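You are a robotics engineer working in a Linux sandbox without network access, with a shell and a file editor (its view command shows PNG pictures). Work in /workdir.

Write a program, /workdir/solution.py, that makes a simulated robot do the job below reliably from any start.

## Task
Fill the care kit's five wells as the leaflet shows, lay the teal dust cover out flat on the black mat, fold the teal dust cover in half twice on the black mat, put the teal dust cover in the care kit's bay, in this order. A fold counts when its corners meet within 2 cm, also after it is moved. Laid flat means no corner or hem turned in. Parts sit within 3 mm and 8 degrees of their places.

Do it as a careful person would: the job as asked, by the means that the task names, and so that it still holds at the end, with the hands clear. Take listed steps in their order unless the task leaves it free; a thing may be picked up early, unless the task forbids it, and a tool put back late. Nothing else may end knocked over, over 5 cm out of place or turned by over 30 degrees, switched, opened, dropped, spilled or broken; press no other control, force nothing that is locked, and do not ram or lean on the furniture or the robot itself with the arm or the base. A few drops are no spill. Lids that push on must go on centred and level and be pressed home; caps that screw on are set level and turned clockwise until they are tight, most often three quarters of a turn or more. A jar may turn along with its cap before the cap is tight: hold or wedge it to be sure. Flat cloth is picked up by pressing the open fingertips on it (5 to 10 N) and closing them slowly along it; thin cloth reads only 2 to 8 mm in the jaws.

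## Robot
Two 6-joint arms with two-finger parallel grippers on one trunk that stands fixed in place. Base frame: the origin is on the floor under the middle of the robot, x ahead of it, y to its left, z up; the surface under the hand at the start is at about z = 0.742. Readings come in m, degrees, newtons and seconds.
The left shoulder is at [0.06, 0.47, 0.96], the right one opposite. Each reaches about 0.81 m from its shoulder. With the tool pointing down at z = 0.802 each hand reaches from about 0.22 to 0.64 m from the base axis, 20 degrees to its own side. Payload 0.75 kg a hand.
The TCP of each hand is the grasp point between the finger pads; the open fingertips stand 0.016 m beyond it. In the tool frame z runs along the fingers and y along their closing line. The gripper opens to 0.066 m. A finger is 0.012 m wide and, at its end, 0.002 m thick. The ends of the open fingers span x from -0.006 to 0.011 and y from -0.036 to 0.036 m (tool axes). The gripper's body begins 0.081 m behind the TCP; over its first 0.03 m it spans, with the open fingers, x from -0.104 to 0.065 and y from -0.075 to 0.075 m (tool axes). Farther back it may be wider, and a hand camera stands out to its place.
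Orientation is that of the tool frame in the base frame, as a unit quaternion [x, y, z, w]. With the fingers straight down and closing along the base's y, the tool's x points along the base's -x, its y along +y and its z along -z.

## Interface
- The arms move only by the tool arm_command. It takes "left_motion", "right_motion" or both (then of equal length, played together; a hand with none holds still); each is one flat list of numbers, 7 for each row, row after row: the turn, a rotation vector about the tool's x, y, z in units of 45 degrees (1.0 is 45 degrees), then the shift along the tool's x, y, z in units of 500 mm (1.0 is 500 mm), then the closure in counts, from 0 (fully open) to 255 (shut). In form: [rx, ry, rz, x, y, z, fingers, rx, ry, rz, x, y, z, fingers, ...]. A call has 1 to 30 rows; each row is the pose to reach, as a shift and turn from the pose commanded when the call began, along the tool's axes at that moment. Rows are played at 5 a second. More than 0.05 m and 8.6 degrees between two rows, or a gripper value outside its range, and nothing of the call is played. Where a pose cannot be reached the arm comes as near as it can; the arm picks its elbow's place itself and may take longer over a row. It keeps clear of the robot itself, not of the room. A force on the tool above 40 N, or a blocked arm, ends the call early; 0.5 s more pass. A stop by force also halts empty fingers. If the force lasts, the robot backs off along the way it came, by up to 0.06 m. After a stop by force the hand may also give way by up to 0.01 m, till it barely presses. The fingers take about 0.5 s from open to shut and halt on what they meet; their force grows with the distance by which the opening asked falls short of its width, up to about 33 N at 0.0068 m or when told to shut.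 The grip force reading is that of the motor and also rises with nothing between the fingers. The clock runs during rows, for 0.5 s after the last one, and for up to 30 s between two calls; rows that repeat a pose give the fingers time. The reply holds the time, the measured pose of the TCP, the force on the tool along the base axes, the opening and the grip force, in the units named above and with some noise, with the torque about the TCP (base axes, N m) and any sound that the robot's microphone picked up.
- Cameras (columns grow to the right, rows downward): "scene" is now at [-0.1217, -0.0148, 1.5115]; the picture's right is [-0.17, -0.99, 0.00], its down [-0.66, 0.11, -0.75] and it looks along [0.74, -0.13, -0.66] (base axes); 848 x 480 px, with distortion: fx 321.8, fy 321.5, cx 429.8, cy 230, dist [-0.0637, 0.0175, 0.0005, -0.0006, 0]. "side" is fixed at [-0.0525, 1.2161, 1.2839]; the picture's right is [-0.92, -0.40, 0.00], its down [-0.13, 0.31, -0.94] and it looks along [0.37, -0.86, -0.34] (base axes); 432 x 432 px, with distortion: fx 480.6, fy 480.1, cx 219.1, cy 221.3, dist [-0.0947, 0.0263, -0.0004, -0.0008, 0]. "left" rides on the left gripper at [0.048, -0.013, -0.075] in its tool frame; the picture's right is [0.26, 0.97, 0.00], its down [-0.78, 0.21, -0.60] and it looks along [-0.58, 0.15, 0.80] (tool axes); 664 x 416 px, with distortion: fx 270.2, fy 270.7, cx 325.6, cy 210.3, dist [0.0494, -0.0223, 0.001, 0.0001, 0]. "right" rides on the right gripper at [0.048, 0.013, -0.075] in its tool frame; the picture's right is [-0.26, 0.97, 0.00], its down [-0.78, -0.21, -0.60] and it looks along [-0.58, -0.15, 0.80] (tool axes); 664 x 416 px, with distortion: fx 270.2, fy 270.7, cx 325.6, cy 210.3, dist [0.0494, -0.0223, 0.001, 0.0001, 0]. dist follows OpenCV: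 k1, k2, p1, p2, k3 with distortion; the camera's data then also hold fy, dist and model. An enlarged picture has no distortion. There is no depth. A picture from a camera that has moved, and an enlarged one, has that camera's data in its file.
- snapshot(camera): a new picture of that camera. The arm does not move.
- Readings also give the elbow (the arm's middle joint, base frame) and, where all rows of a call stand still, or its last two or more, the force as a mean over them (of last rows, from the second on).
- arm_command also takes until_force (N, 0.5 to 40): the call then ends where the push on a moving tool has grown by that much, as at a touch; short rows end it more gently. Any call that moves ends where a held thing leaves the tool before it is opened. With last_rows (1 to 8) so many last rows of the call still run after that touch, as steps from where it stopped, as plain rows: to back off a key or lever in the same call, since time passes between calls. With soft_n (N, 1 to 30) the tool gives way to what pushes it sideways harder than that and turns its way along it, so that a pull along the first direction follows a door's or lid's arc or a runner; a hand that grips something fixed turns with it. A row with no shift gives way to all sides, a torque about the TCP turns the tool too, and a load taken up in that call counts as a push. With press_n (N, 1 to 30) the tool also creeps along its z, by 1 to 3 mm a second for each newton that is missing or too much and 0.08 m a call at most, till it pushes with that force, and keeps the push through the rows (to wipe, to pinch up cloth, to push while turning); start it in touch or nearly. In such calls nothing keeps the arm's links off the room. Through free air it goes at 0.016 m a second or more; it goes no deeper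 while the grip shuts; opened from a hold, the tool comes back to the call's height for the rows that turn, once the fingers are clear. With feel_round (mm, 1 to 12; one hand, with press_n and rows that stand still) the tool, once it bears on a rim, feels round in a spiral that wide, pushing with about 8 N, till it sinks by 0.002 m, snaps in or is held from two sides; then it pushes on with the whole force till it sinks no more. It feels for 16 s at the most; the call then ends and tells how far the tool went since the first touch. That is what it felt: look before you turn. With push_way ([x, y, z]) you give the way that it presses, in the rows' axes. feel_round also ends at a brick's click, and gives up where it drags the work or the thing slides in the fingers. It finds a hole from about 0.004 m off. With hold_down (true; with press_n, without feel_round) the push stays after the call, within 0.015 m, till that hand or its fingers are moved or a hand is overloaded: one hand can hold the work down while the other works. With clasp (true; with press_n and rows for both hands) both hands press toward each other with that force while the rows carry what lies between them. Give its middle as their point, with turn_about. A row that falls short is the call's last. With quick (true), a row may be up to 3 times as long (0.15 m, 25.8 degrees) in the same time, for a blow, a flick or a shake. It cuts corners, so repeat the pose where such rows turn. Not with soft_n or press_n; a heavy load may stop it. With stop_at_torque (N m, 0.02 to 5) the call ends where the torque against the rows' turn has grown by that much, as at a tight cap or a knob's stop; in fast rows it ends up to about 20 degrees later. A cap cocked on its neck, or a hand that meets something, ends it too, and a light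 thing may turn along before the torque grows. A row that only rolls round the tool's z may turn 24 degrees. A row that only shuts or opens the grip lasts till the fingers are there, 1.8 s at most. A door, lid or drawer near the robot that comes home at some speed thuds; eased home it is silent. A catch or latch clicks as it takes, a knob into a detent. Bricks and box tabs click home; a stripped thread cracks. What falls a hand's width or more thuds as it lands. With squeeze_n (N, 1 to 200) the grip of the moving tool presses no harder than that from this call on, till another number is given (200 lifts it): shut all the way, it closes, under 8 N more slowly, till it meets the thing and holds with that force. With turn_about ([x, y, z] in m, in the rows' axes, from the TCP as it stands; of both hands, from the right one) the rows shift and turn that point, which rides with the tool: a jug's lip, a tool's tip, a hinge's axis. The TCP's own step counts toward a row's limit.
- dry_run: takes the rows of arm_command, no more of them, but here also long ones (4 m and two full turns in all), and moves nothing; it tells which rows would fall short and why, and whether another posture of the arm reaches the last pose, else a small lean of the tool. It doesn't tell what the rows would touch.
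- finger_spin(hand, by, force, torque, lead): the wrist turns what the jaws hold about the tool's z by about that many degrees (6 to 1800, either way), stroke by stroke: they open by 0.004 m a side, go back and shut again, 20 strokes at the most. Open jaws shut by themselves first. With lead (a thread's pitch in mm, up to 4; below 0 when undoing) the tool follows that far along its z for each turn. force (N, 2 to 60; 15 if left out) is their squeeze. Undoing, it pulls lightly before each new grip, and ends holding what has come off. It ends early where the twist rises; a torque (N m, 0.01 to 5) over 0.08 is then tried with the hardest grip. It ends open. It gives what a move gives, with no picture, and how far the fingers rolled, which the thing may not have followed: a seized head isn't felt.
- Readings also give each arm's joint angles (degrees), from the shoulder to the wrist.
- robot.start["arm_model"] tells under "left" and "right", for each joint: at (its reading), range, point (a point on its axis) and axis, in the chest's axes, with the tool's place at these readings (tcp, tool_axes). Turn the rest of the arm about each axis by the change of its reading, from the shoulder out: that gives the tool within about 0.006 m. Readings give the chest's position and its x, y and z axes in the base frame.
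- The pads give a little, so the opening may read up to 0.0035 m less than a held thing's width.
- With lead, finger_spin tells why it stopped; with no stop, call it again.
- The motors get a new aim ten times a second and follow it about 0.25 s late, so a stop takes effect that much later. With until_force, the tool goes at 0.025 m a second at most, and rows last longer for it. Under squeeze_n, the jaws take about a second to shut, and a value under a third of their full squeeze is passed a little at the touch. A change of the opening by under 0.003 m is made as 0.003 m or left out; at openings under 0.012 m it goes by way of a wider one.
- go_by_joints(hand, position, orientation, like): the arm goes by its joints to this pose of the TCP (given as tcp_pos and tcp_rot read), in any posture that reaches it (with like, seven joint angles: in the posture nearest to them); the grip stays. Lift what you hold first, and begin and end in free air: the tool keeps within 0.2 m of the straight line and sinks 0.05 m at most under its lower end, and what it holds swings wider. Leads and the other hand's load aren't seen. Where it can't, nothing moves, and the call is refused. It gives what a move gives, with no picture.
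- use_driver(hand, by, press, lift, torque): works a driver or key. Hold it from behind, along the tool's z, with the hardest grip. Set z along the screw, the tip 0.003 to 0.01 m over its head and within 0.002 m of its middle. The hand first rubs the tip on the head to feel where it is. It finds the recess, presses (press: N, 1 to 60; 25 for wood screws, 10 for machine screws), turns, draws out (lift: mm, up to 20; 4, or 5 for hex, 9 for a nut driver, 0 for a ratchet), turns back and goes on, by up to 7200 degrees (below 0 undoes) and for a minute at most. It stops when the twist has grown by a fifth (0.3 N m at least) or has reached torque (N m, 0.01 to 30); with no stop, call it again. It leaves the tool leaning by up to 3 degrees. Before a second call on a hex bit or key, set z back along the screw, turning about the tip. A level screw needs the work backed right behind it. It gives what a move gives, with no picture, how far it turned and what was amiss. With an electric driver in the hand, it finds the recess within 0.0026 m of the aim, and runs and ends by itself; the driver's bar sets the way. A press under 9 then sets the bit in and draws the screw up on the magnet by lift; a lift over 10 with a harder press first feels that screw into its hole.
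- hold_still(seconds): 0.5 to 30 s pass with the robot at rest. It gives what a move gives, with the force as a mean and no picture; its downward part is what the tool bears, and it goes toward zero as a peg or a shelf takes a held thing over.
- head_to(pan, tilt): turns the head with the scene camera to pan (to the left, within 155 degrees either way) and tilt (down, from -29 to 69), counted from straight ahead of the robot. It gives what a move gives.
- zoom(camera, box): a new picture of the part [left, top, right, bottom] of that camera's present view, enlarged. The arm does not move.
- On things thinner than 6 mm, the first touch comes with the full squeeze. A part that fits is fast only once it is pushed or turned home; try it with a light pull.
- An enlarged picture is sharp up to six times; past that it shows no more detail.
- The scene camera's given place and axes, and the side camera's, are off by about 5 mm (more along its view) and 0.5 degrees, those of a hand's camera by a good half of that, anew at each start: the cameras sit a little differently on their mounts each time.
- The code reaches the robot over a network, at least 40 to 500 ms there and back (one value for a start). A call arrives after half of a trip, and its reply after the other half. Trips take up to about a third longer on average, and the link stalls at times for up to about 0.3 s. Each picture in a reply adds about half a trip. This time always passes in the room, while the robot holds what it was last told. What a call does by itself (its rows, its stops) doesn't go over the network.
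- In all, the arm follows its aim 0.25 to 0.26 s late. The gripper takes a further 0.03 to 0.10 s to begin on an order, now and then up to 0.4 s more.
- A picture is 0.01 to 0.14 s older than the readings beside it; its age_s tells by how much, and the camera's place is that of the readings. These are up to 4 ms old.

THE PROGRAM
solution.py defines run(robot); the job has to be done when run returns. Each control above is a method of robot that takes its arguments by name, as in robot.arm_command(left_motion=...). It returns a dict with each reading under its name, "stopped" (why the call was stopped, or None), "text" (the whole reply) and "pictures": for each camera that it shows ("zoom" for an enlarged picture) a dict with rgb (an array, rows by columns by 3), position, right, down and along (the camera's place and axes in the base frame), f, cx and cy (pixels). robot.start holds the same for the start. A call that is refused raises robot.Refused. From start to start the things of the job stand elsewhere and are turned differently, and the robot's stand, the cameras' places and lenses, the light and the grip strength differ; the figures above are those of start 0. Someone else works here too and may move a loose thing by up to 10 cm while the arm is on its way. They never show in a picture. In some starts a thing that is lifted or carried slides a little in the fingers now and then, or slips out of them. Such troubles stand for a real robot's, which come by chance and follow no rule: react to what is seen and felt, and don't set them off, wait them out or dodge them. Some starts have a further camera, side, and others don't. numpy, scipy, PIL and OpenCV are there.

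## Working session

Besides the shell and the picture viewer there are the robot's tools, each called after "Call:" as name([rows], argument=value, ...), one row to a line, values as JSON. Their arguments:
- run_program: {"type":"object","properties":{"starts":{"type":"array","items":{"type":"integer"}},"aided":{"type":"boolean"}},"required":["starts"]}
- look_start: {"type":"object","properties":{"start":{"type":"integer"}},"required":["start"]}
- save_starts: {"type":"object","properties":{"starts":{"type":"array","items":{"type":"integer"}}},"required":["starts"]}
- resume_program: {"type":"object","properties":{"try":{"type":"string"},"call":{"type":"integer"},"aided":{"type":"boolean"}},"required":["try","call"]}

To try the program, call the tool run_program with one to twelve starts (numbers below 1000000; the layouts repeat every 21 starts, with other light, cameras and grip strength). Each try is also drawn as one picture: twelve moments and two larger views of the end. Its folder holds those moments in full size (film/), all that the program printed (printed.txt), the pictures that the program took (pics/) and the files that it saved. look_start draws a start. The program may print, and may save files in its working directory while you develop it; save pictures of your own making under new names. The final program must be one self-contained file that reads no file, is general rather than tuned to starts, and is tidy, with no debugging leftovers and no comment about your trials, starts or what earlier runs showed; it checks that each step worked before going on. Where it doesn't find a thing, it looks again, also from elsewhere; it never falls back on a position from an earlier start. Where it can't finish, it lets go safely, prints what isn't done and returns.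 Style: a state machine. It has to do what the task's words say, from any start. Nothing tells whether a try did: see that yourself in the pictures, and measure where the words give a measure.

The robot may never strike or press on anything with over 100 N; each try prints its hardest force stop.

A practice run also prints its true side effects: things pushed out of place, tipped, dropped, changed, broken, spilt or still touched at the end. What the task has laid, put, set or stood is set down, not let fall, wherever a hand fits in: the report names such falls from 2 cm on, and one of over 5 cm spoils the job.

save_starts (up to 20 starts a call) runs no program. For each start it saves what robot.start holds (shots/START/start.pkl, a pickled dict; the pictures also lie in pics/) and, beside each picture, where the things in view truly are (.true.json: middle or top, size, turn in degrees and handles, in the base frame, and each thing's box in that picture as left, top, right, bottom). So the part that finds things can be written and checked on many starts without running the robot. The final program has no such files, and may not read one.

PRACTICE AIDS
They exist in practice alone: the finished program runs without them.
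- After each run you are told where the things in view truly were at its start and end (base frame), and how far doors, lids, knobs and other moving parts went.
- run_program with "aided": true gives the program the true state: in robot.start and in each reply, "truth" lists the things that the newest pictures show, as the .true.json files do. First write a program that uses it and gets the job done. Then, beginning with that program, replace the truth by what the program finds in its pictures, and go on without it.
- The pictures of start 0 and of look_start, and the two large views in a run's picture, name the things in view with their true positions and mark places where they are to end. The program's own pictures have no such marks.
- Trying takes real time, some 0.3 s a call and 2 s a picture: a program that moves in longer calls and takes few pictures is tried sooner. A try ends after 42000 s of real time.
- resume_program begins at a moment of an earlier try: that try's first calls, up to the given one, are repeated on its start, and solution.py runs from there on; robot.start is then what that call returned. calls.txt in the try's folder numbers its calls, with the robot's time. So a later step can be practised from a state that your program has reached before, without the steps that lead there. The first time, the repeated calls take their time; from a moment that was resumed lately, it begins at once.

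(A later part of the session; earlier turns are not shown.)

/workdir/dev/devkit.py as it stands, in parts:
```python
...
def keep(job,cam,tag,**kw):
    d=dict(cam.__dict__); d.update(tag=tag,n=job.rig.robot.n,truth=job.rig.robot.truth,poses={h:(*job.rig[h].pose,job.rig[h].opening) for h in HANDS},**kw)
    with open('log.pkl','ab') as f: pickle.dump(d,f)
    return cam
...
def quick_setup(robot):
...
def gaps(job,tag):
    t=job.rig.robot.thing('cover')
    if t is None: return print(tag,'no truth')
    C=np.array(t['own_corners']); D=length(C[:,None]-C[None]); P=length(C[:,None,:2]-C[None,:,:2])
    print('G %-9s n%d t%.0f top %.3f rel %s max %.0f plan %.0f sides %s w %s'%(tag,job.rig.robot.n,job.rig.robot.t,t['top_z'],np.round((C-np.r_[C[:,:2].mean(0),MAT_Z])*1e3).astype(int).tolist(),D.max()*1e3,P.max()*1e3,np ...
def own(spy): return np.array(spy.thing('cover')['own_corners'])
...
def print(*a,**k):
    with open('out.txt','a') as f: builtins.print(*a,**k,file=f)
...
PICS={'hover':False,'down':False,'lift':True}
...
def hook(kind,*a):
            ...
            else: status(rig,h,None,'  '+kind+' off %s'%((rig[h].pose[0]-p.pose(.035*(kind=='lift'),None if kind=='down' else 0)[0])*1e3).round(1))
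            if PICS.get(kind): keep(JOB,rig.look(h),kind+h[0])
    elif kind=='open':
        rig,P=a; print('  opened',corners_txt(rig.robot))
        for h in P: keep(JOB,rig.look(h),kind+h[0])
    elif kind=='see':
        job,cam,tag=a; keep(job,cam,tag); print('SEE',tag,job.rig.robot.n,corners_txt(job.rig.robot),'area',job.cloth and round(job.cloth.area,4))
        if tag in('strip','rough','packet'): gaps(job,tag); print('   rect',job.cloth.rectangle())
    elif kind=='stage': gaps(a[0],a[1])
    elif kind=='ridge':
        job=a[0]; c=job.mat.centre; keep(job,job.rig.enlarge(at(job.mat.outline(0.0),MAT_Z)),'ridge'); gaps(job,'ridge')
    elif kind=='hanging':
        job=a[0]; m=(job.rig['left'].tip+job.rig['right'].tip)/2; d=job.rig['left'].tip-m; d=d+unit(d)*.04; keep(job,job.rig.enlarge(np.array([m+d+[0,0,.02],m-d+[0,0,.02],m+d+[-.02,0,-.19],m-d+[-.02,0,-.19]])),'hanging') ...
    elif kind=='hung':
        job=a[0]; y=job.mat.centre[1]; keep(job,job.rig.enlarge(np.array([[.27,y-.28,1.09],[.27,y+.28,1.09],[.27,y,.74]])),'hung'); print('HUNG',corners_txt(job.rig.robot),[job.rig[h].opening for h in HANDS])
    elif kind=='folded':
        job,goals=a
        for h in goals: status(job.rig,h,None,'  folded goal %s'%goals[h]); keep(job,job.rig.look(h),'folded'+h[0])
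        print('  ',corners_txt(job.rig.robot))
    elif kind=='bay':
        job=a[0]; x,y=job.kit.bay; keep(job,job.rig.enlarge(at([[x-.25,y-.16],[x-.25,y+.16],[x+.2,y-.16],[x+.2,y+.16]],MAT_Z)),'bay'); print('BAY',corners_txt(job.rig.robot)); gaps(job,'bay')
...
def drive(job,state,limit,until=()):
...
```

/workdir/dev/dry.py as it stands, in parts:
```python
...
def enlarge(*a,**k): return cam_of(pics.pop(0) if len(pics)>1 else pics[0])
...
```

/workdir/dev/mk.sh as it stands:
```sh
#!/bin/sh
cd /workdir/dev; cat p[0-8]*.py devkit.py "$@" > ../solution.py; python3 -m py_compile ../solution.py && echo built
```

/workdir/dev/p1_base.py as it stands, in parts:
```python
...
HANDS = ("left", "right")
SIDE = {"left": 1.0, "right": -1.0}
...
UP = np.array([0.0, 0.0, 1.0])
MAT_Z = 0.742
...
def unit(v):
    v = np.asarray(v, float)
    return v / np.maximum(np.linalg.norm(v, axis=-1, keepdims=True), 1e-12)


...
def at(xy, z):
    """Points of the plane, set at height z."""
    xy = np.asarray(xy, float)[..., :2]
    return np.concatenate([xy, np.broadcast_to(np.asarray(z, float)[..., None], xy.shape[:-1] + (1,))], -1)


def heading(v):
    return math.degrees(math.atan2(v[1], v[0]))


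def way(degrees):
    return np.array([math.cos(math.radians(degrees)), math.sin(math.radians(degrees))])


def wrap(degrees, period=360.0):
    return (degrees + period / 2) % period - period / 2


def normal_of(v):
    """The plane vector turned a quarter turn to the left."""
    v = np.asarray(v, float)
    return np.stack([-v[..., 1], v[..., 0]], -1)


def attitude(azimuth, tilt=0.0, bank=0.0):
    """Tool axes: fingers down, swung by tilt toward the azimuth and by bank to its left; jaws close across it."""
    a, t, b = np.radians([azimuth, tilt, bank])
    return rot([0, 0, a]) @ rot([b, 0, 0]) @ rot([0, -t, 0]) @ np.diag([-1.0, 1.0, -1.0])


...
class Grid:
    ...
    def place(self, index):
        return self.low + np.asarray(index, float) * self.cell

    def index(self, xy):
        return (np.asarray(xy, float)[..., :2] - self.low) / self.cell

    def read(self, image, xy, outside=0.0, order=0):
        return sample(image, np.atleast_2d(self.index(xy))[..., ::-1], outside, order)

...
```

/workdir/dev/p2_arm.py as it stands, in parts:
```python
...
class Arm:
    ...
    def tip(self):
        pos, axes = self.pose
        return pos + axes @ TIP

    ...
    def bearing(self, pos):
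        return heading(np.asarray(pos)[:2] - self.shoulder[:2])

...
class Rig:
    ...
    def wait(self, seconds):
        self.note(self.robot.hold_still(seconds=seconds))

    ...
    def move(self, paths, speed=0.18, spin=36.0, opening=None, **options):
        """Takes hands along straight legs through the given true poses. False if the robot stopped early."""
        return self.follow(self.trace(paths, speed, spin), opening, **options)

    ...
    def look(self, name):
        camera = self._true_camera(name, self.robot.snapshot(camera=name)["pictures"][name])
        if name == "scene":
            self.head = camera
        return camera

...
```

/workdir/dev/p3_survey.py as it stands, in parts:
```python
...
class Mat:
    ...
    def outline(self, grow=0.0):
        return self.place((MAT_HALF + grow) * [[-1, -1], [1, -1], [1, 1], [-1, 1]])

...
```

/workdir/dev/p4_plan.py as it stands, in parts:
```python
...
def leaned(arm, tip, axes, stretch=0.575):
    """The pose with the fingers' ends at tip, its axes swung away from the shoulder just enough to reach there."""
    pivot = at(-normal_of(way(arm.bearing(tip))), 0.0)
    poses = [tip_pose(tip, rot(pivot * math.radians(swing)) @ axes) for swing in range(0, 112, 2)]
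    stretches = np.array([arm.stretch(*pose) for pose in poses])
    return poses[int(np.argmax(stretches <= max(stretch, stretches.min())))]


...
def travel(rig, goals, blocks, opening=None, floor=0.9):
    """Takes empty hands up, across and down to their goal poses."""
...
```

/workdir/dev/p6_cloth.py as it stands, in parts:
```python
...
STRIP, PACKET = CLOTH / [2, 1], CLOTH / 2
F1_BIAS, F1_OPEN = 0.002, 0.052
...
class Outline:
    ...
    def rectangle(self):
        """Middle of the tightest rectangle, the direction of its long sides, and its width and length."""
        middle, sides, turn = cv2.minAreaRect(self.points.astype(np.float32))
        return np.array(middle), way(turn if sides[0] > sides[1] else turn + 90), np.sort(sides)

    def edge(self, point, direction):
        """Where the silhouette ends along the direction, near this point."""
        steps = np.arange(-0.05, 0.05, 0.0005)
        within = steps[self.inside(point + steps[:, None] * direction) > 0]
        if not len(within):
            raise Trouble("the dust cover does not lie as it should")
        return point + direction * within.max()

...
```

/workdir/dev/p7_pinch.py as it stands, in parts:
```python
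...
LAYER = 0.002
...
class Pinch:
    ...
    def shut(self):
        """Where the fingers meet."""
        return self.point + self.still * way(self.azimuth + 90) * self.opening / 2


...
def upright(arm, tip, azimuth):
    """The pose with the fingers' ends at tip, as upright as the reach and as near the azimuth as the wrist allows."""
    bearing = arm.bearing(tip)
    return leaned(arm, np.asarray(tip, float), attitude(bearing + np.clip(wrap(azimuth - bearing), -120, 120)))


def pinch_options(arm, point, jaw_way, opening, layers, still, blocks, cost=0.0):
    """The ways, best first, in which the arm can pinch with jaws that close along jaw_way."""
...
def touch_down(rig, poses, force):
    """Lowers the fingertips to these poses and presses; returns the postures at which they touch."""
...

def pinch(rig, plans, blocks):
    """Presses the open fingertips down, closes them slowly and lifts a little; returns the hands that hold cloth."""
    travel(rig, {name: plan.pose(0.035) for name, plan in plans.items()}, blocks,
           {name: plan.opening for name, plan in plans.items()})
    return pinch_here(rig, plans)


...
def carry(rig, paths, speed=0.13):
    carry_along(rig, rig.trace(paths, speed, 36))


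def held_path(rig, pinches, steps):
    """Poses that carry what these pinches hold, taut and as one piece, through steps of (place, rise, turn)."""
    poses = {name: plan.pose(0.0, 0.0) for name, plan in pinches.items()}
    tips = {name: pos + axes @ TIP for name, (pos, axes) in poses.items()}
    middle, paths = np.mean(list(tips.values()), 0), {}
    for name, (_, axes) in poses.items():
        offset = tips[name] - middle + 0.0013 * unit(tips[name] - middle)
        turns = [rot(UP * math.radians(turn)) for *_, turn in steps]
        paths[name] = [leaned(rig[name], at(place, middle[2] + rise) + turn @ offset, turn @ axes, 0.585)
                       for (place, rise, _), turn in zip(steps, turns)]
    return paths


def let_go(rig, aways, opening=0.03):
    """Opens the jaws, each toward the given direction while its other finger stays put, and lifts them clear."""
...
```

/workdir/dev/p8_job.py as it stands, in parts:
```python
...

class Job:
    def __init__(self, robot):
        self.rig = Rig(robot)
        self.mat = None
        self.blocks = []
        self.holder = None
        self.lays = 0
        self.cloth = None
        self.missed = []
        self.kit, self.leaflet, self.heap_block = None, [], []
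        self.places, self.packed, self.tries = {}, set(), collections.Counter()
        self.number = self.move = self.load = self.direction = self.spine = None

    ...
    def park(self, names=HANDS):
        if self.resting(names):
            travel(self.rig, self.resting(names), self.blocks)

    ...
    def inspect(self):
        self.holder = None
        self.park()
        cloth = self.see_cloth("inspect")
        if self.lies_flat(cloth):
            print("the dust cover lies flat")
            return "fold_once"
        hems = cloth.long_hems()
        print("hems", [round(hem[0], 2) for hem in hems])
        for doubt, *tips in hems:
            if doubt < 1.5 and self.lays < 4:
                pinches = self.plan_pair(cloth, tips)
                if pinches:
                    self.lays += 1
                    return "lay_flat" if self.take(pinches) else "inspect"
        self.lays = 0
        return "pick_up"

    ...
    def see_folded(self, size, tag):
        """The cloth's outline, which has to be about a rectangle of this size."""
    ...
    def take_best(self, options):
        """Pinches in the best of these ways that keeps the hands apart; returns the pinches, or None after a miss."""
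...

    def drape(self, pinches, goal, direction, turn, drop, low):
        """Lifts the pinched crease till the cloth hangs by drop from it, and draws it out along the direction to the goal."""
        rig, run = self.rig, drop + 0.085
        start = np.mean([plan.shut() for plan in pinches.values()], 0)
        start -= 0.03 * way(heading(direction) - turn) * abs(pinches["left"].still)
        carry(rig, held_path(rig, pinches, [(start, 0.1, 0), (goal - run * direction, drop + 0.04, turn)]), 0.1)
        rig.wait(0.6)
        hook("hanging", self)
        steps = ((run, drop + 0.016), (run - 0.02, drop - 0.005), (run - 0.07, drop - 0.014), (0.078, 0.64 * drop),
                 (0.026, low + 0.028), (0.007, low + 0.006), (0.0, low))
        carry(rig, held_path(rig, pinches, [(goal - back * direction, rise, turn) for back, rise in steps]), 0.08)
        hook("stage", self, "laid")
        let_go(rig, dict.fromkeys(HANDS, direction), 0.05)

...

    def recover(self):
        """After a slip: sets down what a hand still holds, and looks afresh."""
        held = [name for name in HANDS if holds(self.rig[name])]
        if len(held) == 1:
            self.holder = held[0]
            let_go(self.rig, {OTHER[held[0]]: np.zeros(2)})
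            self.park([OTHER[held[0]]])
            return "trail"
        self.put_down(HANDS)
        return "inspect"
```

View /workdir/pics/a.png

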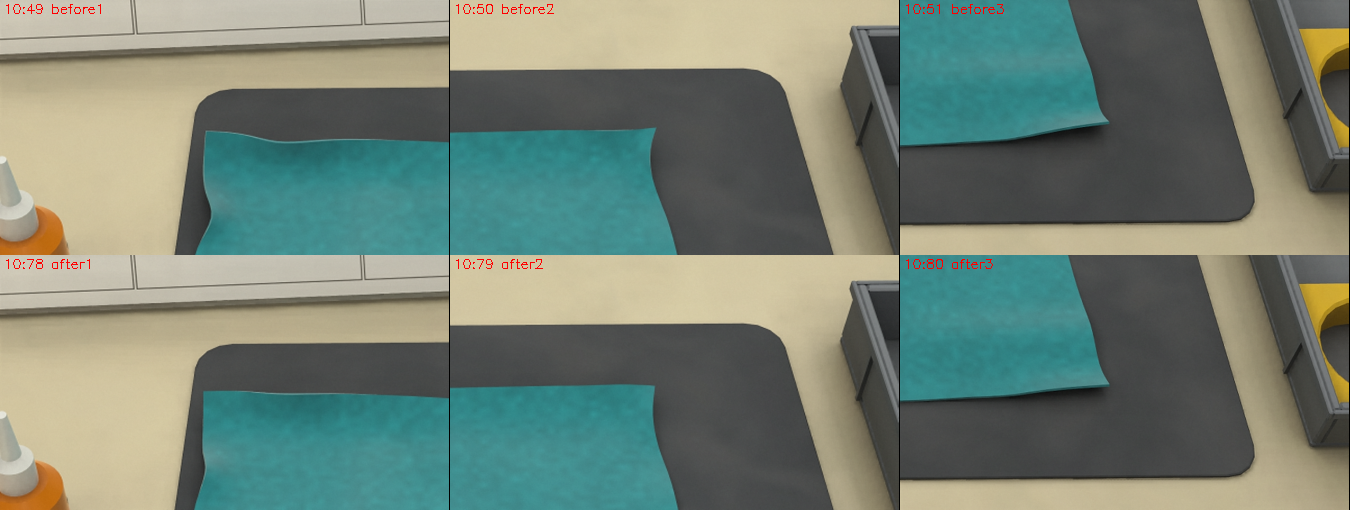

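```bash
cd /workdir/dev
cat p6_cloth.py; sed -n 1,138p p4_plan.py | grep -n "def \|class " ; cat p7_moves.py | grep -n "def "
```

```text
# ---------------------------------------------------------------- seeing the cloth

CLOTH = np.array([0.30, 0.44])  # along x and y, once it is laid out
STRIP, PACKET = CLOTH / [2, 1], CLOTH / 2
F1_BIAS, F1_OPEN = 0.002, 0.052
CLOTH_Z = MAT_Z + 0.0012

Tip = collections.namedtuple("Tip", "point inward angle clutter")


def teal(camera):
    """Mask of the cloth's colour."""
    red, green, blue = cv2.split(cv2.GaussianBlur(camera.rgb.astype(np.float32), (0, 0), 0.8))
    cyan = np.minimum(green, blue)
    return (cyan - red > 0.24 * cyan + 4) & (abs(green - blue) < 0.55 * (np.maximum(green, blue) - red))


def dark_lines(camera, mask):
    """The thin shadows that hems and folds throw on the cloth below them, from 0 to 1."""
    value = cv2.GaussianBlur(np.log(camera.rgb[..., 1:].astype(np.float32).mean(2) + 3), (0, 0), 1.0)
    xx, yy, xy = (cv2.Sobel(value, -1, dx, dy, ksize=3) / 4 for dx, dy in ((2, 0), (0, 2), (1, 1)))
    ridge = (xx + yy) / 2 + np.hypot((xx - yy) / 2, xy)
    within = cv2.erode(mask.astype(np.uint8), np.ones((5, 5), np.uint8)) > 0
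    grain = max(float(np.median(ridge[within])), 0.002) if within.any() else 1.0
    return cv2.dilate(np.clip(ridge / (3 * grain) - 1, 0, 1) * within, np.ones((3, 3), np.uint8))


class Outline:
    """The cloth's silhouette and the lines within it, laid onto the mat's plane."""

    def __init__(self, camera, contour, z):
        self.cut_off = bool(((contour < 2) | (contour > camera.size - 3)).any())
        points = camera.ground(ndimage.gaussian_filter1d(contour, 1.0, axis=0, mode="wrap"), z)[:, :2]
        if cv2.contourArea(points.astype(np.float32), True) < 0:
            points = points[::-1]
        closed = np.vstack([points, points[:1]])
        run = np.r_[0, np.cumsum(length(np.diff(closed, axis=0)))]
        marks = np.arange(0, run[-1], 0.001)
        self.points = np.c_[np.interp(marks, run, closed[:, 0]), np.interp(marks, run, closed[:, 1])]
        self.area = cv2.contourArea(points.astype(np.float32))
        self.grid = Grid(points.min(0) - 0.06, points.max(0) + 0.06, 0.001)
        self.mask = self.grid.fill(points)
        self.centre = self.grid.xy[self.mask].mean(0)
        self.depth = self.grid.cell * (ndimage.distance_transform_edt(self.mask) - ndimage.distance_transform_edt(~self.mask))
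        seen = cv2.fillPoly(np.zeros(camera.rgb.shape[:2], np.uint8), [contour.astype(np.int32)], 1)
        self.lines = self.grid.view(camera, z, dark_lines(camera, seen))
        self.tips = self.find_tips()

    def inside(self, xy):
        """How far inside the silhouette these points lie; below zero outside."""
        return self.grid.read(self.depth, xy, -0.06, 1)

    def find_tips(self):
        """The places where the silhouette comes to a point."""
        def opening_angle(reach):
            ahead, behind = (np.roll(self.points, k, 0) - self.points for k in (-reach, reach))
            angle = np.arctan2((normal_of(ahead) * behind).sum(1), (ahead * behind).sum(1)) % (2 * np.pi)
            return np.degrees(angle), unit(unit(ahead) + unit(behind))

        wide, inward = opening_angle(25)
        angle = 0.6 * wide + 0.4 * opening_angle(8)[0]
        tips = []
        for i in np.flatnonzero((angle == ndimage.minimum_filter1d(angle, 51, mode="wrap")) & (angle < 150)):
            near = self.mask & (length(self.grid.xy - self.points[i]) < 0.035)
            tips.append(Tip(self.points[i], inward[i], angle[i], float(self.lines[near].mean()) if near.any() else 1.0))
        return tips

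    def hem_between(self, start, end):
        """The likeliest hem from one point to another: the share of it that shows, and its length."""
        along, offsets = np.linspace(start, end, int(length(end - start) / 0.004)), np.arange(-0.06, 0.0601, 0.002)
        step = length(along[1] - along[0])
        places = along[:, None] + offsets[:, None] * normal_of(unit(end - start))
        shows = np.maximum(self.grid.read(self.lines, places, 0.0, 1), abs(self.inside(places)) < 0.003)
        moves = np.arange(-2, 3)
        detour = 2 * (np.hypot(1, moves * 0.002 / step) - 1)
        cost, origins = abs(offsets) * 1000, []
        for row in shows[1:]:
            options = np.array([np.roll(np.r_[cost, [1e3] * 2], move)[:-2] for move in moves]) + detour[:, None]
            origins.append(moves[options.argmin(0)])
            cost = options.min(0) + 1 - row
        path = [int(np.argmin(cost + abs(offsets) * 1000))]
        for origin in reversed(origins):
            path.append(path[-1] - origin[path[-1]])
        path = np.array(path[::-1])
        rise = np.diff(ndimage.gaussian_filter1d(offsets[path], 2, mode="nearest"))
        return float(shows[np.arange(len(path)), path].mean()), float(np.hypot(step, rise).sum())

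    def long_hems(self):
        """Pairs of tips that look like the ends of a long hem, as (doubt, left tip, right tip), best first."""
        found = []
        for one, two in itertools.combinations([tip for tip in self.tips if tip.angle < 135], 2):
            if CLOTH[1] - 0.09 < length(one.point - two.point) < CLOTH[1] + 0.025:
                share, span = self.hem_between(one.point, two.point)
                ends = sum(2 * tip.clutter + max(0.0, tip.angle - 100) / 100 for tip in (one, two))
                far_side = (one.point[0] + two.point[0]) / 2 > self.centre[0] + 0.02
                doubt = 4 * (1 - share) + 20 * max(0.0, abs(span - CLOTH[1] + 0.005) - 0.01) + ends + 0.3 * far_side
                found.append((doubt, *sorted((one, two), key=lambda tip: -tip.point[1])))
        return sorted(found, key=lambda hem: hem[0])

    def box(self):
        """Corners of the tightest rectangle: near left, far left, far right, near right."""
        corners = cv2.boxPoints(cv2.minAreaRect(self.points.astype(np.float32))).astype(float)
        return corners[[np.argmax(corners @ way(direction)) for direction in (135, 45, -45, -135)]]

    def rectangle(self):
        """Middle of the tightest rectangle, the direction of its long sides, and its width and length."""
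        middle, sides, turn = cv2.minAreaRect(self.points.astype(np.float32))
        return np.array(middle), way(turn if sides[0] > sides[1] else turn + 90), np.sort(sides)

    def edge(self, point, direction):
        """Where the silhouette ends along the direction, near this point."""
        steps = np.arange(-0.05, 0.05, 0.0005)
        within = steps[self.inside(point + steps[:, None] * direction) > 0]
        if not len(within):
            raise Trouble("the dust cover does not lie as it should")
        return point + direction * within.max()

    def corners(self):
        """The silhouette's outermost points toward the corners of its box."""
        box = self.box()
        outward = unit(box - np.roll(box, 1, 0)) + unit(box - np.roll(box, -1, 0))
        return self.points[np.argmax(self.points @ outward.T, 0)]

    def tip_at(self, point):
        near = self.grid.xy[self.mask & (length(self.grid.xy - point) < 0.035)]
        return Tip(point, unit(near.mean(0) - point), 360 * len(near) * self.grid.cell ** 2 / (math.pi * 0.035 ** 2), 0.0)

    def bite(self, spot, jaw_way, widest):
        """Middle and opening of jaws that close through the spot: astride the cloth, or else across its nearer edge."""
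        steps, direction = np.arange(-0.06, 0.0601, 0.001), way(jaw_way)
        lines = spot + steps[:, None, None] * direction + np.array([[-0.006], [0.0], [0.006]]) * normal_of(direction)
        free = (self.inside(lines) < 0).all(1)
        low, high = max(steps[free & (steps < 0)], default=-0.06), min(steps[free & (steps > 0)], default=0.06)
        if high - low < 0.052:
            return spot + direction * (low + high) / 2, min(high - low + 0.018, 0.064)
        edge, sign = (low, 1) if -low < high else (high, -1)
        return spot + direction * (edge + sign * (widest / 2 - 0.007)), widest


def find_cloth(camera, z=CLOTH_Z):
    mask = cv2.morphologyEx(teal(camera).astype(np.uint8), cv2.MORPH_OPEN, np.ones((2, 2), np.uint8))
    mask = cv2.morphologyEx(mask, cv2.MORPH_CLOSE, np.ones((3, 3), np.uint8))
    contours = [c[:, 0].astype(float) for c in cv2.findContours(mask, cv2.RETR_EXTERNAL, cv2.CHAIN_APPROX_NONE)[0]
                if len(c) > 20]
    contours = [c for c in contours if (camera.ray(c)[:, 2] < -0.2).all() and camera.ground(c, z)[:, 0].min() < 0.8]
    if not contours:
        return None
    outline = Outline(camera, max(contours, key=lambda c: cv2.contourArea(c.astype(np.float32))), z)
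    return outline if outline.area > 0.003 else None
4:def box_points(low, high, step=0.025):
17:def finger_points(opening):
24:class Block:
27:    def __init__(self, centre, top, radius=0.0, half=(0.0, 0.0), turn=0.0):
31:    def aside(self, xy):
35:    def gap(self, points):
40:class Heap(Block):
43:    def __init__(self, outline):
47:    def aside(self, xy):
51:def least_gap(blocks, points):
55:def hand_gap(pose, opening, blocks):
62:def forearm_gap(arm, q, blocks):
68:def between_hands(first, second, opening=0.03):
80:def leaned(arm, tip, axes, stretch=0.575):
88:def lifted(arm, pose, z):
94:def route(rig, goals, blocks, floors, load=None):
127:def travel(rig, goals, blocks, opening=None, floor=0.9):
10:def swing_onto(start, end):
16:def stands(place):
20:def grip_pose(place, axes, height, depth):
25:def best_grip(arm, place, tilt, height, depth, opening, blocks):
46:def clear_opening(item, packs=False):
50:def plan_move(arms, item, place, goal, blocks, packs=False):
66:def grips(arm, item):
73:    def __init__(self, arm, item, place, camera):
81:    def place(self):
86:    def points(self):
89:    def held(self):
92:    def pose_for(self, place, axes):
97:    def markings(self, camera, feet, axis, facing):
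107:    def review(self, camera):
```

```bash
cd /workdir/dev; sed -n 1,138p p4_plan.py; sed -n 130,324p p2_arm.py
```

```text
# ---------------------------------------------------------------- keeping clear of things

def box_points(low, high, step=0.025):
    """Points on the faces of a box."""
    axes = [np.linspace(a, b, max(2, round((b - a) / step) + 1)) for a, b in zip(low, high)]
    points = np.stack(np.meshgrid(*axes), -1).reshape(-1, 3)
    return points[(np.isclose(points, low) | np.isclose(points, high)).any(1)]


HAND_BOXES = np.array([[[-0.104, -0.075, -0.13], [0.065, 0.075, -0.081]],  # gripper body
                       [[0.034, -0.028, -0.09], [0.063, 0.028, -0.06]],  # hand camera
                       [[-0.04, -0.04, -0.24], [0.04, 0.04, -0.13]]])  # wrist
BODY_POINTS = np.vstack([box_points(*box) for box in HAND_BOXES])


def finger_points(opening):
    depth = np.array([0.0, 0.008, 0.018, 0.03, 0.045, 0.06, 0.08])
    return np.vstack([np.c_[TIP[0] + sx * (0.006 + 0.2 * depth),
                            sy * (opening / 2 + outer * (0.003 + 0.4 * depth)), TIP[2] - depth]
                      for sx in (-1, 0, 1) for sy in (-1, 1) for outer in (0, 1)])


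class Block:
    """Something that stands on the table: a rounded rectangle in plan, up to a height."""

    def __init__(self, centre, top, radius=0.0, half=(0.0, 0.0), turn=0.0):
        self.centre, self.top, self.radius, self.half = np.array(centre[:2], float), top, radius, np.array(half, float)
        self.axes = np.array([way(turn), way(turn + 90)])

    def aside(self, xy):
        """Distance in plan."""
        return length(np.maximum(abs((xy[..., :2] - self.centre) @ self.axes.T) - self.half, 0)) - self.radius

    def gap(self, points):
        aside, above = self.aside(points), points[..., 2] - self.top
        return np.hypot(np.maximum(aside, 0), np.maximum(above, 0)) + np.minimum(np.maximum(aside, above), 0)


class Heap(Block):
    """Crumpled cloth, within its silhouette."""

    def __init__(self, outline):
        super().__init__(outline.centre, MAT_Z + 0.075)
        self.outline = outline

    def aside(self, xy):
        return np.maximum(-self.outline.inside(xy), length(xy[..., :2] - self.centre) - 0.25)


def least_gap(blocks, points):
    return min((float(block.gap(points).min()) for block in blocks), default=1.0)


def hand_gap(pose, opening, blocks):
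    """The least distance from the hand to the blocks, and from all of it but the fingers to the mat."""
    body = pose[0] + BODY_POINTS @ pose[1].T
    fingers = pose[0] + finger_points(opening) @ pose[1].T
    return min(body[:, 2].min() - MAT_Z, least_gap(blocks, np.vstack([body, fingers])))


def forearm_gap(arm, q, blocks):
    points = arm.true_chain(q)[2]
    line = np.linspace(points[2], points[4], 8)
    return min(line[:, 2].min() - MAT_Z, least_gap(blocks, line)) - 0.045


def between_hands(first, second, opening=0.03):
    """The least distance between two hands."""
    if length(first[0] - second[0]) > 0.55:
        return 0.1
    gaps = []
    for one, two in ((first, second), (second, first)):
        local = (one[0] + np.vstack([BODY_POINTS, finger_points(opening)]) @ one[1].T - two[0]) @ two[1]
        for low, high in HAND_BOXES:
            gaps.append(length(np.maximum(np.maximum(low - local, local - high), 0)).min())
    return min(min(gaps), length(first[0] - second[0]) - opening - 0.02)


def leaned(arm, tip, axes, stretch=0.575):
    """The pose with the fingers' ends at tip, its axes swung away from the shoulder just enough to reach there."""
    pivot = at(-normal_of(way(arm.bearing(tip))), 0.0)
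    poses = [tip_pose(tip, rot(pivot * math.radians(swing)) @ axes) for swing in range(0, 112, 2)]
    stretches = np.array([arm.stretch(*pose) for pose in poses])
    return poses[int(np.argmax(stretches <= max(stretch, stretches.min())))]


def lifted(arm, pose, z):
    """The pose, raised to at least this height of the fingers' ends."""
    tip = pose[0] + pose[1] @ TIP
    return leaned(arm, at(tip, z), pose[1], max(0.585, arm.stretch(*pose))) if tip[2] < z else pose


def route(rig, goals, blocks, floors, load=None):
    """Postures that take hands up, across at the lowest clear one of these heights, and down to their goal poses.

    load holds the points, in the tool's frame, of what a hand carries.
    """
    best = None
    for floor in floors:
        try:
            rise = rig.trace({name: [lifted(rig[name], rig[name].pose, floor)] for name in goals}, 0.2, 38)
            above = {name: rig[name].posture(*lifted(rig[name], goal, floor)) for name, goal in goals.items()}
            if any(q is None for q in above.values()):
                continue
            descent = rig.trace({name: [goal] for name, goal in goals.items()}, 0.18, 38, above)
        except Trouble:
            continue
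        rows = 1 + int(max(np.max(abs(above[name] - rise[name][-1]) / np.radians([4.5, 5, 7, 8, 8, 8])) for name in goals))
        across = {name: np.linspace(rise[name][-1], above[name], rows + 1) for name in goals}
        gap = 1.0
        for k in range(rows + 1):
            poses = {name: rig[name].true_chain(across[name][k] if name in goals else rig[name].q)[:2] for name in HANDS}
            gap = min([gap, between_hands(*poses.values())] + [hand_gap(poses[name], 0.05, blocks) for name in goals])
            for name in goals if load is not None else ():
                points = poses[name][0] + load @ poses[name][1].T
                gap = min(gap, least_gap(blocks, points), points[:, 2].min() - MAT_Z)
        if best is None or gap > best[0]:
            best = gap, {name: rise[name][:-1] + list(across[name]) + descent[name][1:] for name in goals}
        if gap > 0.018:
            break
    if best is None or best[0] < 0.005:
        raise Trouble("there is no clear way for the hand")
    return best[1]


def travel(rig, goals, blocks, opening=None, floor=0.9):
    """Takes empty hands up, across and down to their goal poses."""
    for name in goals:
        arm = rig[name]
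        if arm.adrift:
            rig.move({name: [lifted(arm, arm.pose, floor)]})
            rig.jump(name, arm.q)
    postures = route(rig, goals, blocks, (floor, floor + 0.07, floor + 0.15))
    if not rig.follow(postures, opening):
        raise Trouble(f"the hand was stopped on its way: {rig.stopped}")
    rig.arrive(postures)

        return self.solve(pos, axes, self.guess(pos, axes))

    def play(self, q):
        """How far each joint sags beyond its aim, and how far friction lets it trail."""
        pos, _, points, ways = self.chain(q)
        load = self.load(pos, points, ways)
        sag = np.array([0, 0.18 * load[1], 0.1 * load[2], 0, 0, 0])
        trail = np.array([0.16, 0.35 + 0.1 * abs(load[1]), 0.45, 0.22, 0.25, 0.25])
        return np.radians(sag), np.radians(trail)


def tip_pose(tip, axes):
    """The tool pose that puts the fingers' ends at tip."""
    return np.asarray(tip, float) - axes @ TIP, axes


def blend(start, goal, share):
    """The pose part of the way between two poses."""
    return start[0] + (goal[0] - start[0]) * share, start[1] @ rot(rotvec(start[1].T @ goal[1]) * share)


def counts(opening):
    return float(np.clip(255 * (1 - opening / FULL_OPENING), 0, 255))


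class Rig:
    """The robot's controls, in true coordinates and with the joints' sag and friction made up for."""

    def __init__(self, robot):
        self.robot = robot
        self.arms = {name: Arm(name, robot.start) for name in HANDS}
        self.stopped = None
        self.head_turn, self.head_shift = np.eye(3), np.zeros(3)
        self.head = None

    def __getitem__(self, name):
        return self.arms[name]

    def note(self, reply):
        for arm in self.arms.values():
            arm.read(reply)
        self.stopped = reply["stopped"]
        return reply

    def wait(self, seconds):
        self.note(self.robot.hold_still(seconds=seconds))

    def jump(self, name, q):
        """Goes to a posture by the joints, in free air; after it the arm's aim is known exactly."""
        arm = self[name]
        aim = q - arm.play(q)[0]
        pos, axes = arm.chain(aim)[:2]
        like = np.insert(np.degrees(aim), 2, 0.0)
        self.note(self.robot.go_by_joints(hand=name, position=pos.tolist(), like=like.tolist(),
                                          orientation=Rotation.from_matrix(axes).as_quat().tolist()))
        arm.aim, arm.adrift = aim, False

    def arrive(self, postures):
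        """Checks, in free air, that the hands have come to the ends of these tracks, and sets them right if not."""
        for name, track in postures.items():
            arm, limit = self[name], self[name].play(track[-1])[1] + 0.028
            if (abs(arm.q - track[-1]) > limit).any():
                hook("astray", self, name, track[-1])
                self.jump(name, track[-1])
                if (abs(arm.q - track[-1]) > 1.5 * limit).any():
                    raise Trouble(f"the {name} hand is held up on its way")

    def send(self, tracks, **options):
        """Plays rows of joint aims and a grip, one list for each hand. False if the robot stopped early."""
        rows = {name: [np.r_[self[name].aim, self[name].grip]] for name in tracks}
        for k in range(len(next(iter(tracks.values())))):
            parts = 1
            for name, track in tracks.items():
                before, after = self[name].chain(rows[name][-1]), self[name].chain(track[k])
                turn = math.degrees(length(rotvec(before[1].T @ after[1])))
                parts = max(parts, math.ceil(length(after[0] - before[0]) / 0.048), math.ceil(turn / 8.3))
            for name, track in tracks.items():
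                rows[name] += list(np.linspace(rows[name][-1], track[k], parts + 1)[1:])
        total = len(next(iter(rows.values()))) - 1
        size = math.ceil(total / math.ceil(total / 30))
        for first in range(1, total + 1, size):
            motions = {}
            for name, track in rows.items():
                arm = self[name]
                origin, frame = arm.chain(arm.aim)[:2]
                motions[name + "_motion"] = flat = []
                for row in track[first:first + size]:
                    pos, axes = arm.chain(row)[:2]
                    flat += np.r_[np.degrees(rotvec(frame.T @ axes)) / 45, (pos - origin) @ frame / 0.5, row[6]].tolist()
            self.note(self.robot.arm_command(**motions, **options))
            for name, track in rows.items():
                arm, last = self[name], track[first:first + size][-1]
                arm.aim, arm.grip = last[:6], last[6]
                if self.stopped:
                    arm.aim, arm.adrift = arm.q - arm.play(arm.q)[0], True
            if self.stopped:
                return False
        return True

    def trace(self, paths, speed, spin, begin=None):
        """Joint readings, row by row, that take each hand along its path of poses; the hands keep in step."""
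        postures = {name: [begin[name] if begin else self[name].q] for name in paths}
        now = {name: self[name].true_chain(postures[name][0])[:2] for name in paths}
        legs = len(next(iter(paths.values())))
        spans = []
        for leg in range(legs):
            span = 1e-6
            for name, path in paths.items():
                start, goal = path[leg - 1] if leg else now[name], path[leg]
                span = max(span, length(goal[0] - start[0]) / speed,
                           math.degrees(length(rotvec(start[1].T @ goal[1]))) / spin)
            spans.append(span)
        times = np.r_[0, np.cumsum(spans)]
        for moment in np.linspace(0, times[-1], max(1, math.ceil(times[-1] / 0.2)) + 1)[1:]:
            leg = min(int(np.searchsorted(times, moment)) - 1, legs - 1)
            for name, path in paths.items():
                pose = blend(path[leg - 1] if leg else now[name], path[leg], (moment - times[leg]) / spans[leg])
                q = self[name].solve(*pose, postures[name][-1])
                if q is None:
                    raise Trouble(f"the {name} hand cannot reach {np.round(pose[0], 3)}")
                postures[name].append(q)
        return postures

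    def aims(self, name, postures, opening=None):
        """Rows that lead each joint by as much as it will trail."""
        arm, rows = self[name], []
        grips = np.linspace(arm.grip, arm.grip if opening is None else counts(opening), len(postures))[1:]
        for before, q, closure in zip(postures, postures[1:], grips):
            sag, trail = arm.play(q)
            rows.append(np.r_[q - sag + trail * np.clip((q - before) / 0.0008, -1, 1), closure])
        return rows

    def move(self, paths, speed=0.18, spin=36.0, opening=None, **options):
        """Takes hands along straight legs through the given true poses. False if the robot stopped early."""
        return self.follow(self.trace(paths, speed, spin), opening, **options)

    def follow(self, postures, opening=None, **options):
        openings = opening if isinstance(opening, dict) else dict.fromkeys(postures, opening)
        return self.send({name: self.aims(name, track, openings[name]) for name, track in postures.items()}, **options)

    def creep(self, name, goal, rows=1):
        """Rows to a near goal that lead each joint by as much as it trails now, if it goes on the same way."""
        arm = self[name]
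        q = arm.solve(*goal, arm.q)
        if q is None:
            raise Trouble(f"the {name} hand cannot reach {np.round(goal[0], 3)}")
        sag, trail = arm.play(arm.q)
        error = q - arm.q
        lead = (arm.aim + sag - arm.q) * np.sign(error)
        lead = np.where(lead > 0.5 * trail, np.minimum(lead, 2 * trail), 0.85 * trail) * np.sign(error)
        return [np.r_[np.where(abs(error) > 0.0006, step - arm.play(step)[0] + lead, arm.aim), arm.grip]
                for step in np.linspace(arm.q, q, rows + 1)[1:]]

    def settle(self, goals, within=0.0008, tries=4):
        """Works off what is left between the hands and their goals, in free air."""
        for _ in range(tries):
            tracks = {name: self.creep(name, (pos, axes)) for name, (pos, axes) in goals.items()
                      if length(self[name].pose[0] - pos) > within or length(rotvec(self[name].pose[1].T @ axes)) > 0.012}
            if not tracks or not self.send(tracks):
                return

    def jaws(self, names, opening, rows=1, **options):
        """Changes the opening over so many rows while the arms hold their aims."""
        tracks = {name: [np.r_[self[name].aim, closure]
                         for closure in np.linspace(self[name].grip, counts(opening), rows + 1)[1:]] for name in names}
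        return self.send(tracks, **options)

    def turn_head(self, pan, tilt):
        self.note(self.robot.head_to(pan=pan, tilt=tilt))
        self.wait(0.5)

    def _true_camera(self, name, picture):
        camera = Camera(picture)
        if name == "scene":
            return camera.placed(camera.axes @ self.head_turn, camera.pos + camera.axes @ self.head_shift)
        arm = self[name]
        camera.mount = arm.read_axes.T @ camera.axes, (camera.pos - arm.read_pos) @ arm.read_axes
        camera.q, camera.opening = arm.q, arm.opening
        camera.axes, camera.pos = arm.camera_pose(arm.q, camera.mount)
        return camera

    def look(self, name):
        camera = self._true_camera(name, self.robot.snapshot(camera=name)["pictures"][name])
        if name == "scene":
            self.head = camera
        return camera

    def enlarge(self, points, margin=6):
        """An enlarged picture from the head camera that holds all these points."""
        pixels = self.head.pixel(points)
        low = np.clip(pixels.min(0) - margin, 0, self.head.size - 21)
        high = np.clip(pixels.max(0) + margin, low + 20, self.head.size - 1)
        reply = self.robot.zoom(camera="scene", box=[int(v) for v in (*low, *high)])
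        return self._true_camera("scene", reply["pictures"]["zoom"])
```

```bash
cd /workdir/dev; cp p8_job.py old/p8_job_039.py; python3 - <<'E'
s=open('p6_cloth.py').read()
s=s.replace("F1_BIAS, F1_OPEN = 0.002, 0.052\n","")
s=s.replace('''    def tip_at(self''','''    def hem_corners(self):
        """The corners as the hems near them point to them; a curled tip does not mislead here."""
        box = self.box()
        ways = np.stack([unit(box - np.roll(box, turn, 0)) for turn in (1, -1)], 1)
        return np.array([sum(out * (self.edge(corner - 0.055 * other, out) @ out) for out, other in (pair, pair[::-1]))
                         for corner, pair in zip(self.corners(), ways)])

    def tip_at(self''')
open('p6_cloth.py','w').write(s)
s=open('p7_pinch.py').read()
s=s.replace('''def held_path(rig, pinches, steps):
    """Poses that carry what these pinches hold, taut and as one piece, through steps of (place, rise, turn)."""''','''def held_path(rig, pinches, steps, floors=None):
    """Poses that carry what these pinches hold, taut and as one piece, through steps of (place, rise, turn).

    floors gives the least rise for a hand that has to stay higher.
    """''')
s=s.replace('''        paths[name] = [leaned(rig[name], at(place, middle[2] + rise) + turn @ offset, turn @ axes, 0.585)''','''        floor = (floors or {}).get(name, 0.0)
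        paths[name] = [leaned(rig[name], at(place, middle[2] + max(rise, floor)) + turn @ offset, turn @ axes, 0.585)''')
s=s.replace('''def pinch(rig, plans, blocks):''','''def dab(rig, spots, blocks=None, layers=1):
    """Presses cloth flat at these spots with shut fingers; without blocks, the hands go straight there."""
    def poses(rise):
        return {name: upright(rig[name], at(spot, MAT_Z + rise), rig[name].bearing(spot)) for name, spot in spots.items()}

    above = {name: [pose] for name, pose in poses(0.04).items()}
    if blocks is None:
        rig.move(above, opening=0.0)
    else:
        travel(rig, poses(0.04), blocks, 0.0)
    touch_down(rig, poses(0.001 + layers * LAYER), 5.0)
    rig.move(above, 0.08)


def pinch(rig, plans, blocks):''')
open('p7_pinch.py','w').write(s)
s=open('p8_job.py').read()
a=s.index("    def drape("); b=s.index("    def recover(self)")
s=s[:a]+'''    def smooth(self):
        """Presses down the corners, which curl where they were pinched."""
        corners = self.cloth.hem_corners()
        spots = corners + 0.013 * (unit(np.roll(corners, 1, 0) - corners) + unit(np.roll(corners, -1, 0) - corners)) / math.sqrt(2)
        dab(self.rig, {"left": spots[1], "right": spots[2]}, self.blocks)
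        dab(self.rig, {"left": spots[0], "right": spots[3]})
        hook("stage", self, "smoothed")
        return "fold_once"

    def drape(self, goal, floors=None):
        """Lets the two halves hang from the pinched crease, and draws them out toward the robot till it is at the goal."""
        rig, turn = self.rig, 90 - heading(self.pinches["left"].point - self.pinches["right"].point)
        start = (rig["left"].tip + rig["right"].tip)[:2] / 2
        first = (start, 0.1, 0) if floors is None else (start + [0.11, 0], 0.13, turn)
        carry(rig, held_path(rig, self.pinches, [first, (goal + [0.208, 0], 0.163, turn)]), 0.1)
        rig.wait(0.6)
        hook("hanging", self)
        steps = ((0.208, 0.139), (0.188, 0.118), (0.138, 0.109), (0.078, 0.079), (0.026, 0.035), (0.007, 0.013), (0.0, 0.007))
        carry(rig, held_path(rig, self.pinches, [(goal + [ahead, 0], rise, turn) for ahead, rise in steps], floors), 0.08)
        hook("stage", self, "laid")

    def fold_once(self):
        """Both hands pinch up the line midway between the long hems, so that the halves hang level from it."""
        cloth, (x, y) = self.cloth, self.mat.centre
        box, corners, options = cloth.box(), cloth.corners(), {}
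        across, along = unit(box[1] - box[0]), unit(box[0] - box[3])
        for name, ends in zip(HANDS, (corners[:2], corners[:1:-1])):
            out = SIDE[name] * along
            hems = [cloth.edge(end - 0.06 * out, sign * across) for end, sign in zip(ends, (-1, 1))]
            middle = cloth.edge(np.mean(hems, 0) + 0.06 * out + 0.002 * across, out)
            options[name] = pinch_options(self.rig[name], middle - 0.014 * out, heading(across), 0.052, (1, 1), 0, self.blocks)
        options["right"] = [plan for plan in options["right"] if wrap(plan.azimuth) < 0]  # leaves the wrist a half turn
        self.pinches = self.take_best(options)
        if self.pinches is None:
            return "inspect"
        hook("ridge", self, self.pinches)
        self.drape(np.array([x - 0.135, np.clip(-0.1, y - 0.015, y + 0.015)]))
        return "fold_twice" if y < -0.05 else "shift_strip"

    def shift_strip(self):
        """Lays the strip again, with its left half on the mat where the right hand can reach all of that."""
        x, y = self.mat.centre
        self.drape(np.array([x - 0.08, max(-0.11, y - 0.22)]), {"right": 0.045})
        return "fold_twice"

    def fold_twice(self):
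        """The right hand keeps its pinch and swings its half over onto the other, like a jib on the strip's middle."""
        rig, arm = self.rig, self.rig["right"]
        start, goal = arm.tip[:2], rig["left"].tip[:2]
        let_go(rig, {"left": way(180)}, 0.05)
        self.park(["left"])
        hook("stage", self, "one held")
        middle, along = (start + goal) / 2, (goal - start) / 2
        across = -normal_of(unit(along))

        def poses(steps):
            return {"right": [leaned(arm, at(middle + out * across + share * along, MAT_Z + rise),
                                     attitude(heading(across) + swing, tilt), 0.585) for out, share, rise, swing, tilt in steps]}

        carry(rig, poses(JIB_SWING), 0.11)
        rig.wait(0.5)
        hook("jib", self, middle, across, along)
        carry(rig, poses(JIB_LANDING), 0.07)
        hook("jib", self, middle, across, along)
        let_go(rig, {"right": -across}, 0.045)
        return "stow"

    def stow(self):
        """The right hand takes the packet by its spine and trails it over the case's rim, so that the corners stay stacked."""
        rig, cloth, opening = self.rig, self.see_folded(PACKET, "packet"), 0.056
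        middle, out, sides = cloth.rectangle()
        out = -out * np.sign(out[1])
        near = middle + out * (sides[1] / 2 - 0.04)
        near = np.mean([cloth.edge(near + side * sides[0] / 2, side) for side in (normal_of(out), -normal_of(out))], 0)
        spot = cloth.edge(near + 0.03 * out, out)
        options = pinch_options(rig["right"], spot - out * (opening / 2 - 0.008), heading(out), opening, (4, 0), -1, self.blocks)
        pinches = self.take_best({"right": (plan for plan in options if abs(wrap(plan.azimuth - 20)) < 90)})
        if pinches is None:
            return "stow"
        hook("stage", self, "scooped")
        start, turn, (x, y) = pinches["right"].shut(), wrap(-90 - heading(out)), self.kit.bay - [0.015, 0]
        steps = [(start + 0.01 * out, 0.07, 0), (start + 0.3 * ([x, y + 0.05] - start) + 0.02 * out, 0.115, turn / 2)]
        steps += [([x, y + aside], rise, turn) for aside, rise in
                  ((0.03, 0.125), (0.0, 0.125), (-0.04, 0.11), (-0.067, 0.07), (-0.075, 0.03), (-0.075, 0.008))]
        carry(rig, held_path(rig, pinches, steps), 0.08)
        hook("stage", self, "laid")
        let_go(rig, {"right": np.zeros(2)}, 0.025)
        self.park()
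        hook("bay", self)
        return None

'''+s[b:]
s=s.replace('''            return "fold_once"
        hems =''','''            return "smooth"
        hems =''')
s=s.replace("self.direction = self.spine = None","self.direction = self.pinches = None")
s=s.replace('''class Job:''','''# The second fold, from the middle of the strip's crease: out toward the hems (m), share of the way to the far end,
# rise (m), and the hand's swing and tilt (degrees). The last swing, past the straight line, throws the corners out.
JIB_SWING = ((0.045, -0.9, 0.06, -75, 5), (0.08, -0.55, 0.135, -45, 20), (0.1, 0.0, 0.165, 0, 30), (0.085, 0.42, 0.158, 45, 35))
JIB_LANDING = ((0.086, 0.615, 0.132, 60, 35), (0.072, 0.79, 0.1, 80, 30), (0.045, 0.93, 0.06, 105, 25),
               (0.017, 0.98, 0.03, 115, 15), (0.008, 0.985, 0.013, 95, 0))


class Job:''')
open('p8_job.py','w').write(s)
s=open('devkit.py').read()
s=s.replace("    elif kind=='ridge':","""    elif kind=='jib':
        job,O,ex,ey=a; F=np.array([at(ex,0),at(unit(ey),0),UP]); O=at(O,MAT_Z)
        print('  JIB tip',(F@(job.rig['right'].tip-O)*1e3).round().astype(int),'corners',((own(job.rig.robot)-O)@F.T*1e3).round().astype(int).tolist())
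    elif kind=='ridge':""")
s=s.replace("    elif kind=='stage': gaps(a[0],a[1])","""    elif kind=='stage':
        gaps(a[0],a[1])
        if a[1]=='one held': keep(a[0],a[0].rig.enlarge(at(a[0].mat.place([[-.2,-.5],[.15,-.5],[.15,.25],[-.2,.25]]),MAT_Z)),'strip')""")
s=s.replace("    elif kind=='hanging':\n","    elif kind=='hanging' and not PICS.get('hanging'): gaps(a[0],'hanging')\n    elif kind=='hanging':\n")
s=s.replace("job=a[0]; c=job.mat.centre; keep(job,job.rig.enlarge(at(job.mat.outline(0.0),MAT_Z)),'ridge'); gaps(job,'ridge')","gaps(a[0],'ridge')")
open('devkit.py','w').write(s)
E
cat > exp29.py <<'E'
def run(robot):
    global JOB
    spy,job,rig=quick_setup(robot); JOB=job; rig.look('scene'); PICS.clear()
    state=job.kw['state']
    if state=='fold_once' and not hasattr(job,'pinches'): state='inspect'
    drive(job,state,spy.t+200,('pick_up',))
E
./mk.sh exp29.py; cat exp23.py; for r in 10:46 13:76 2:67 0:111; do s=${r%:*}; n=${r#*:}; python3 dry.py 039_start$s $n "039_start$s:inspect#$n" 039_start10:strip 047_start10:rough 2>&1 | grep -E 'sim t|Error|TROUBLE|Trouble|PINCH|line|STATE' | cut -c1-100; done
```

```text
built
def run(robot):
    global F1_BIAS,F1_OPEN
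    spy,job,rig=quick_setup(robot); job.blocks=dev_blocks(job); V=variant('e23')
    F1_BIAS,F1_OPEN=[(0.004,.065),(0.004,.052),(0.0,.052)][V%3]; print('VARIANT',F1_BIAS,F1_OPEN,job.mat.centre)
    drive(job,'inspect',spy.t+300,('fold_once',))
    if job.lies_flat(job.cloth): drive(job,'fold_once',spy.t+210,('recover','inspect'))
== STATE inspect 0 t 0
== STATE smooth 0 t 0
== STATE fold_once 6 t 16
  PINCH left cost 0.46 [0.4873 0.1538] w 0.052 az -91 tilt 0 (1, 1) 0
  PINCH right cost 2.21 [ 0.4815 -0.2455] w 0.052 az -91 tilt 0 (1, 1) 0
== STATE fold_twice 15 t 42
== STATE stow 23 t 64
  PINCH right cost 0.29 [ 0.423  -0.0641] w 0.056 az 5 tilt 0 (0, 4) 1
sim t 100 calls 34 gap 5 between 100 minq5 0.57
== STATE inspect 0 t 0
== STATE smooth 0 t 0
== STATE fold_once 6 t 16
  PINCH left cost 0.70 [0.4688 0.3039] w 0.052 az -89 tilt 0 (1, 1) 0
  PINCH right cost 2.66 [ 0.4777 -0.0975] w 0.052 az -89 tilt 0 (1, 1) 0
== STATE shift_strip 15 t 43
== STATE fold_twice 18 t 53
== STATE stow 26 t 75
  PINCH right cost 0.29 [ 0.423  -0.0641] w 0.056 az 5 tilt 0 (0, 4) 1
sim t 109 calls 36 gap 0 between 100 minq5 0.47
== STATE inspect 0 t 0
== STATE smooth 0 t 0
== STATE fold_once 6 t 17
  PINCH left cost 0.43 [0.4544 0.0382] w 0.052 az -89 tilt 10 (1, 1) 0
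  PINCH right cost 1.71 [ 0.4572 -0.3612] w 0.052 az -89 tilt 0 (1, 1) 0
== STATE fold_twice 14 t 38
== STATE stow 22 t 61
  PINCH right cost 0.29 [ 0.423  -0.0641] w 0.056 az 5 tilt 0 (0, 4) 1
sim t 98 calls 33 gap 0 between 100 minq5 0.42
== STATE inspect 0 t 0
== STATE smooth 0 t 0
== STATE fold_once 6 t 16
  PINCH left cost 0.64 [0.4683 0.303 ] w 0.052 az -86 tilt 0 (1, 1) 0
  PINCH right cost 2.54 [ 0.4917 -0.0951] w 0.052 az -86 tilt 0 (1, 1) 0
== STATE shift_strip 15 t 42
== STATE fold_twice 18 t 52
== STATE stow 26 t 75
  PINCH right cost 0.29 [ 0.423  -0.0641] w 0.056 az 5 tilt 0 (0, 4) 1
sim t 108 calls 36 gap 0 between 100 minq5 0.38
```

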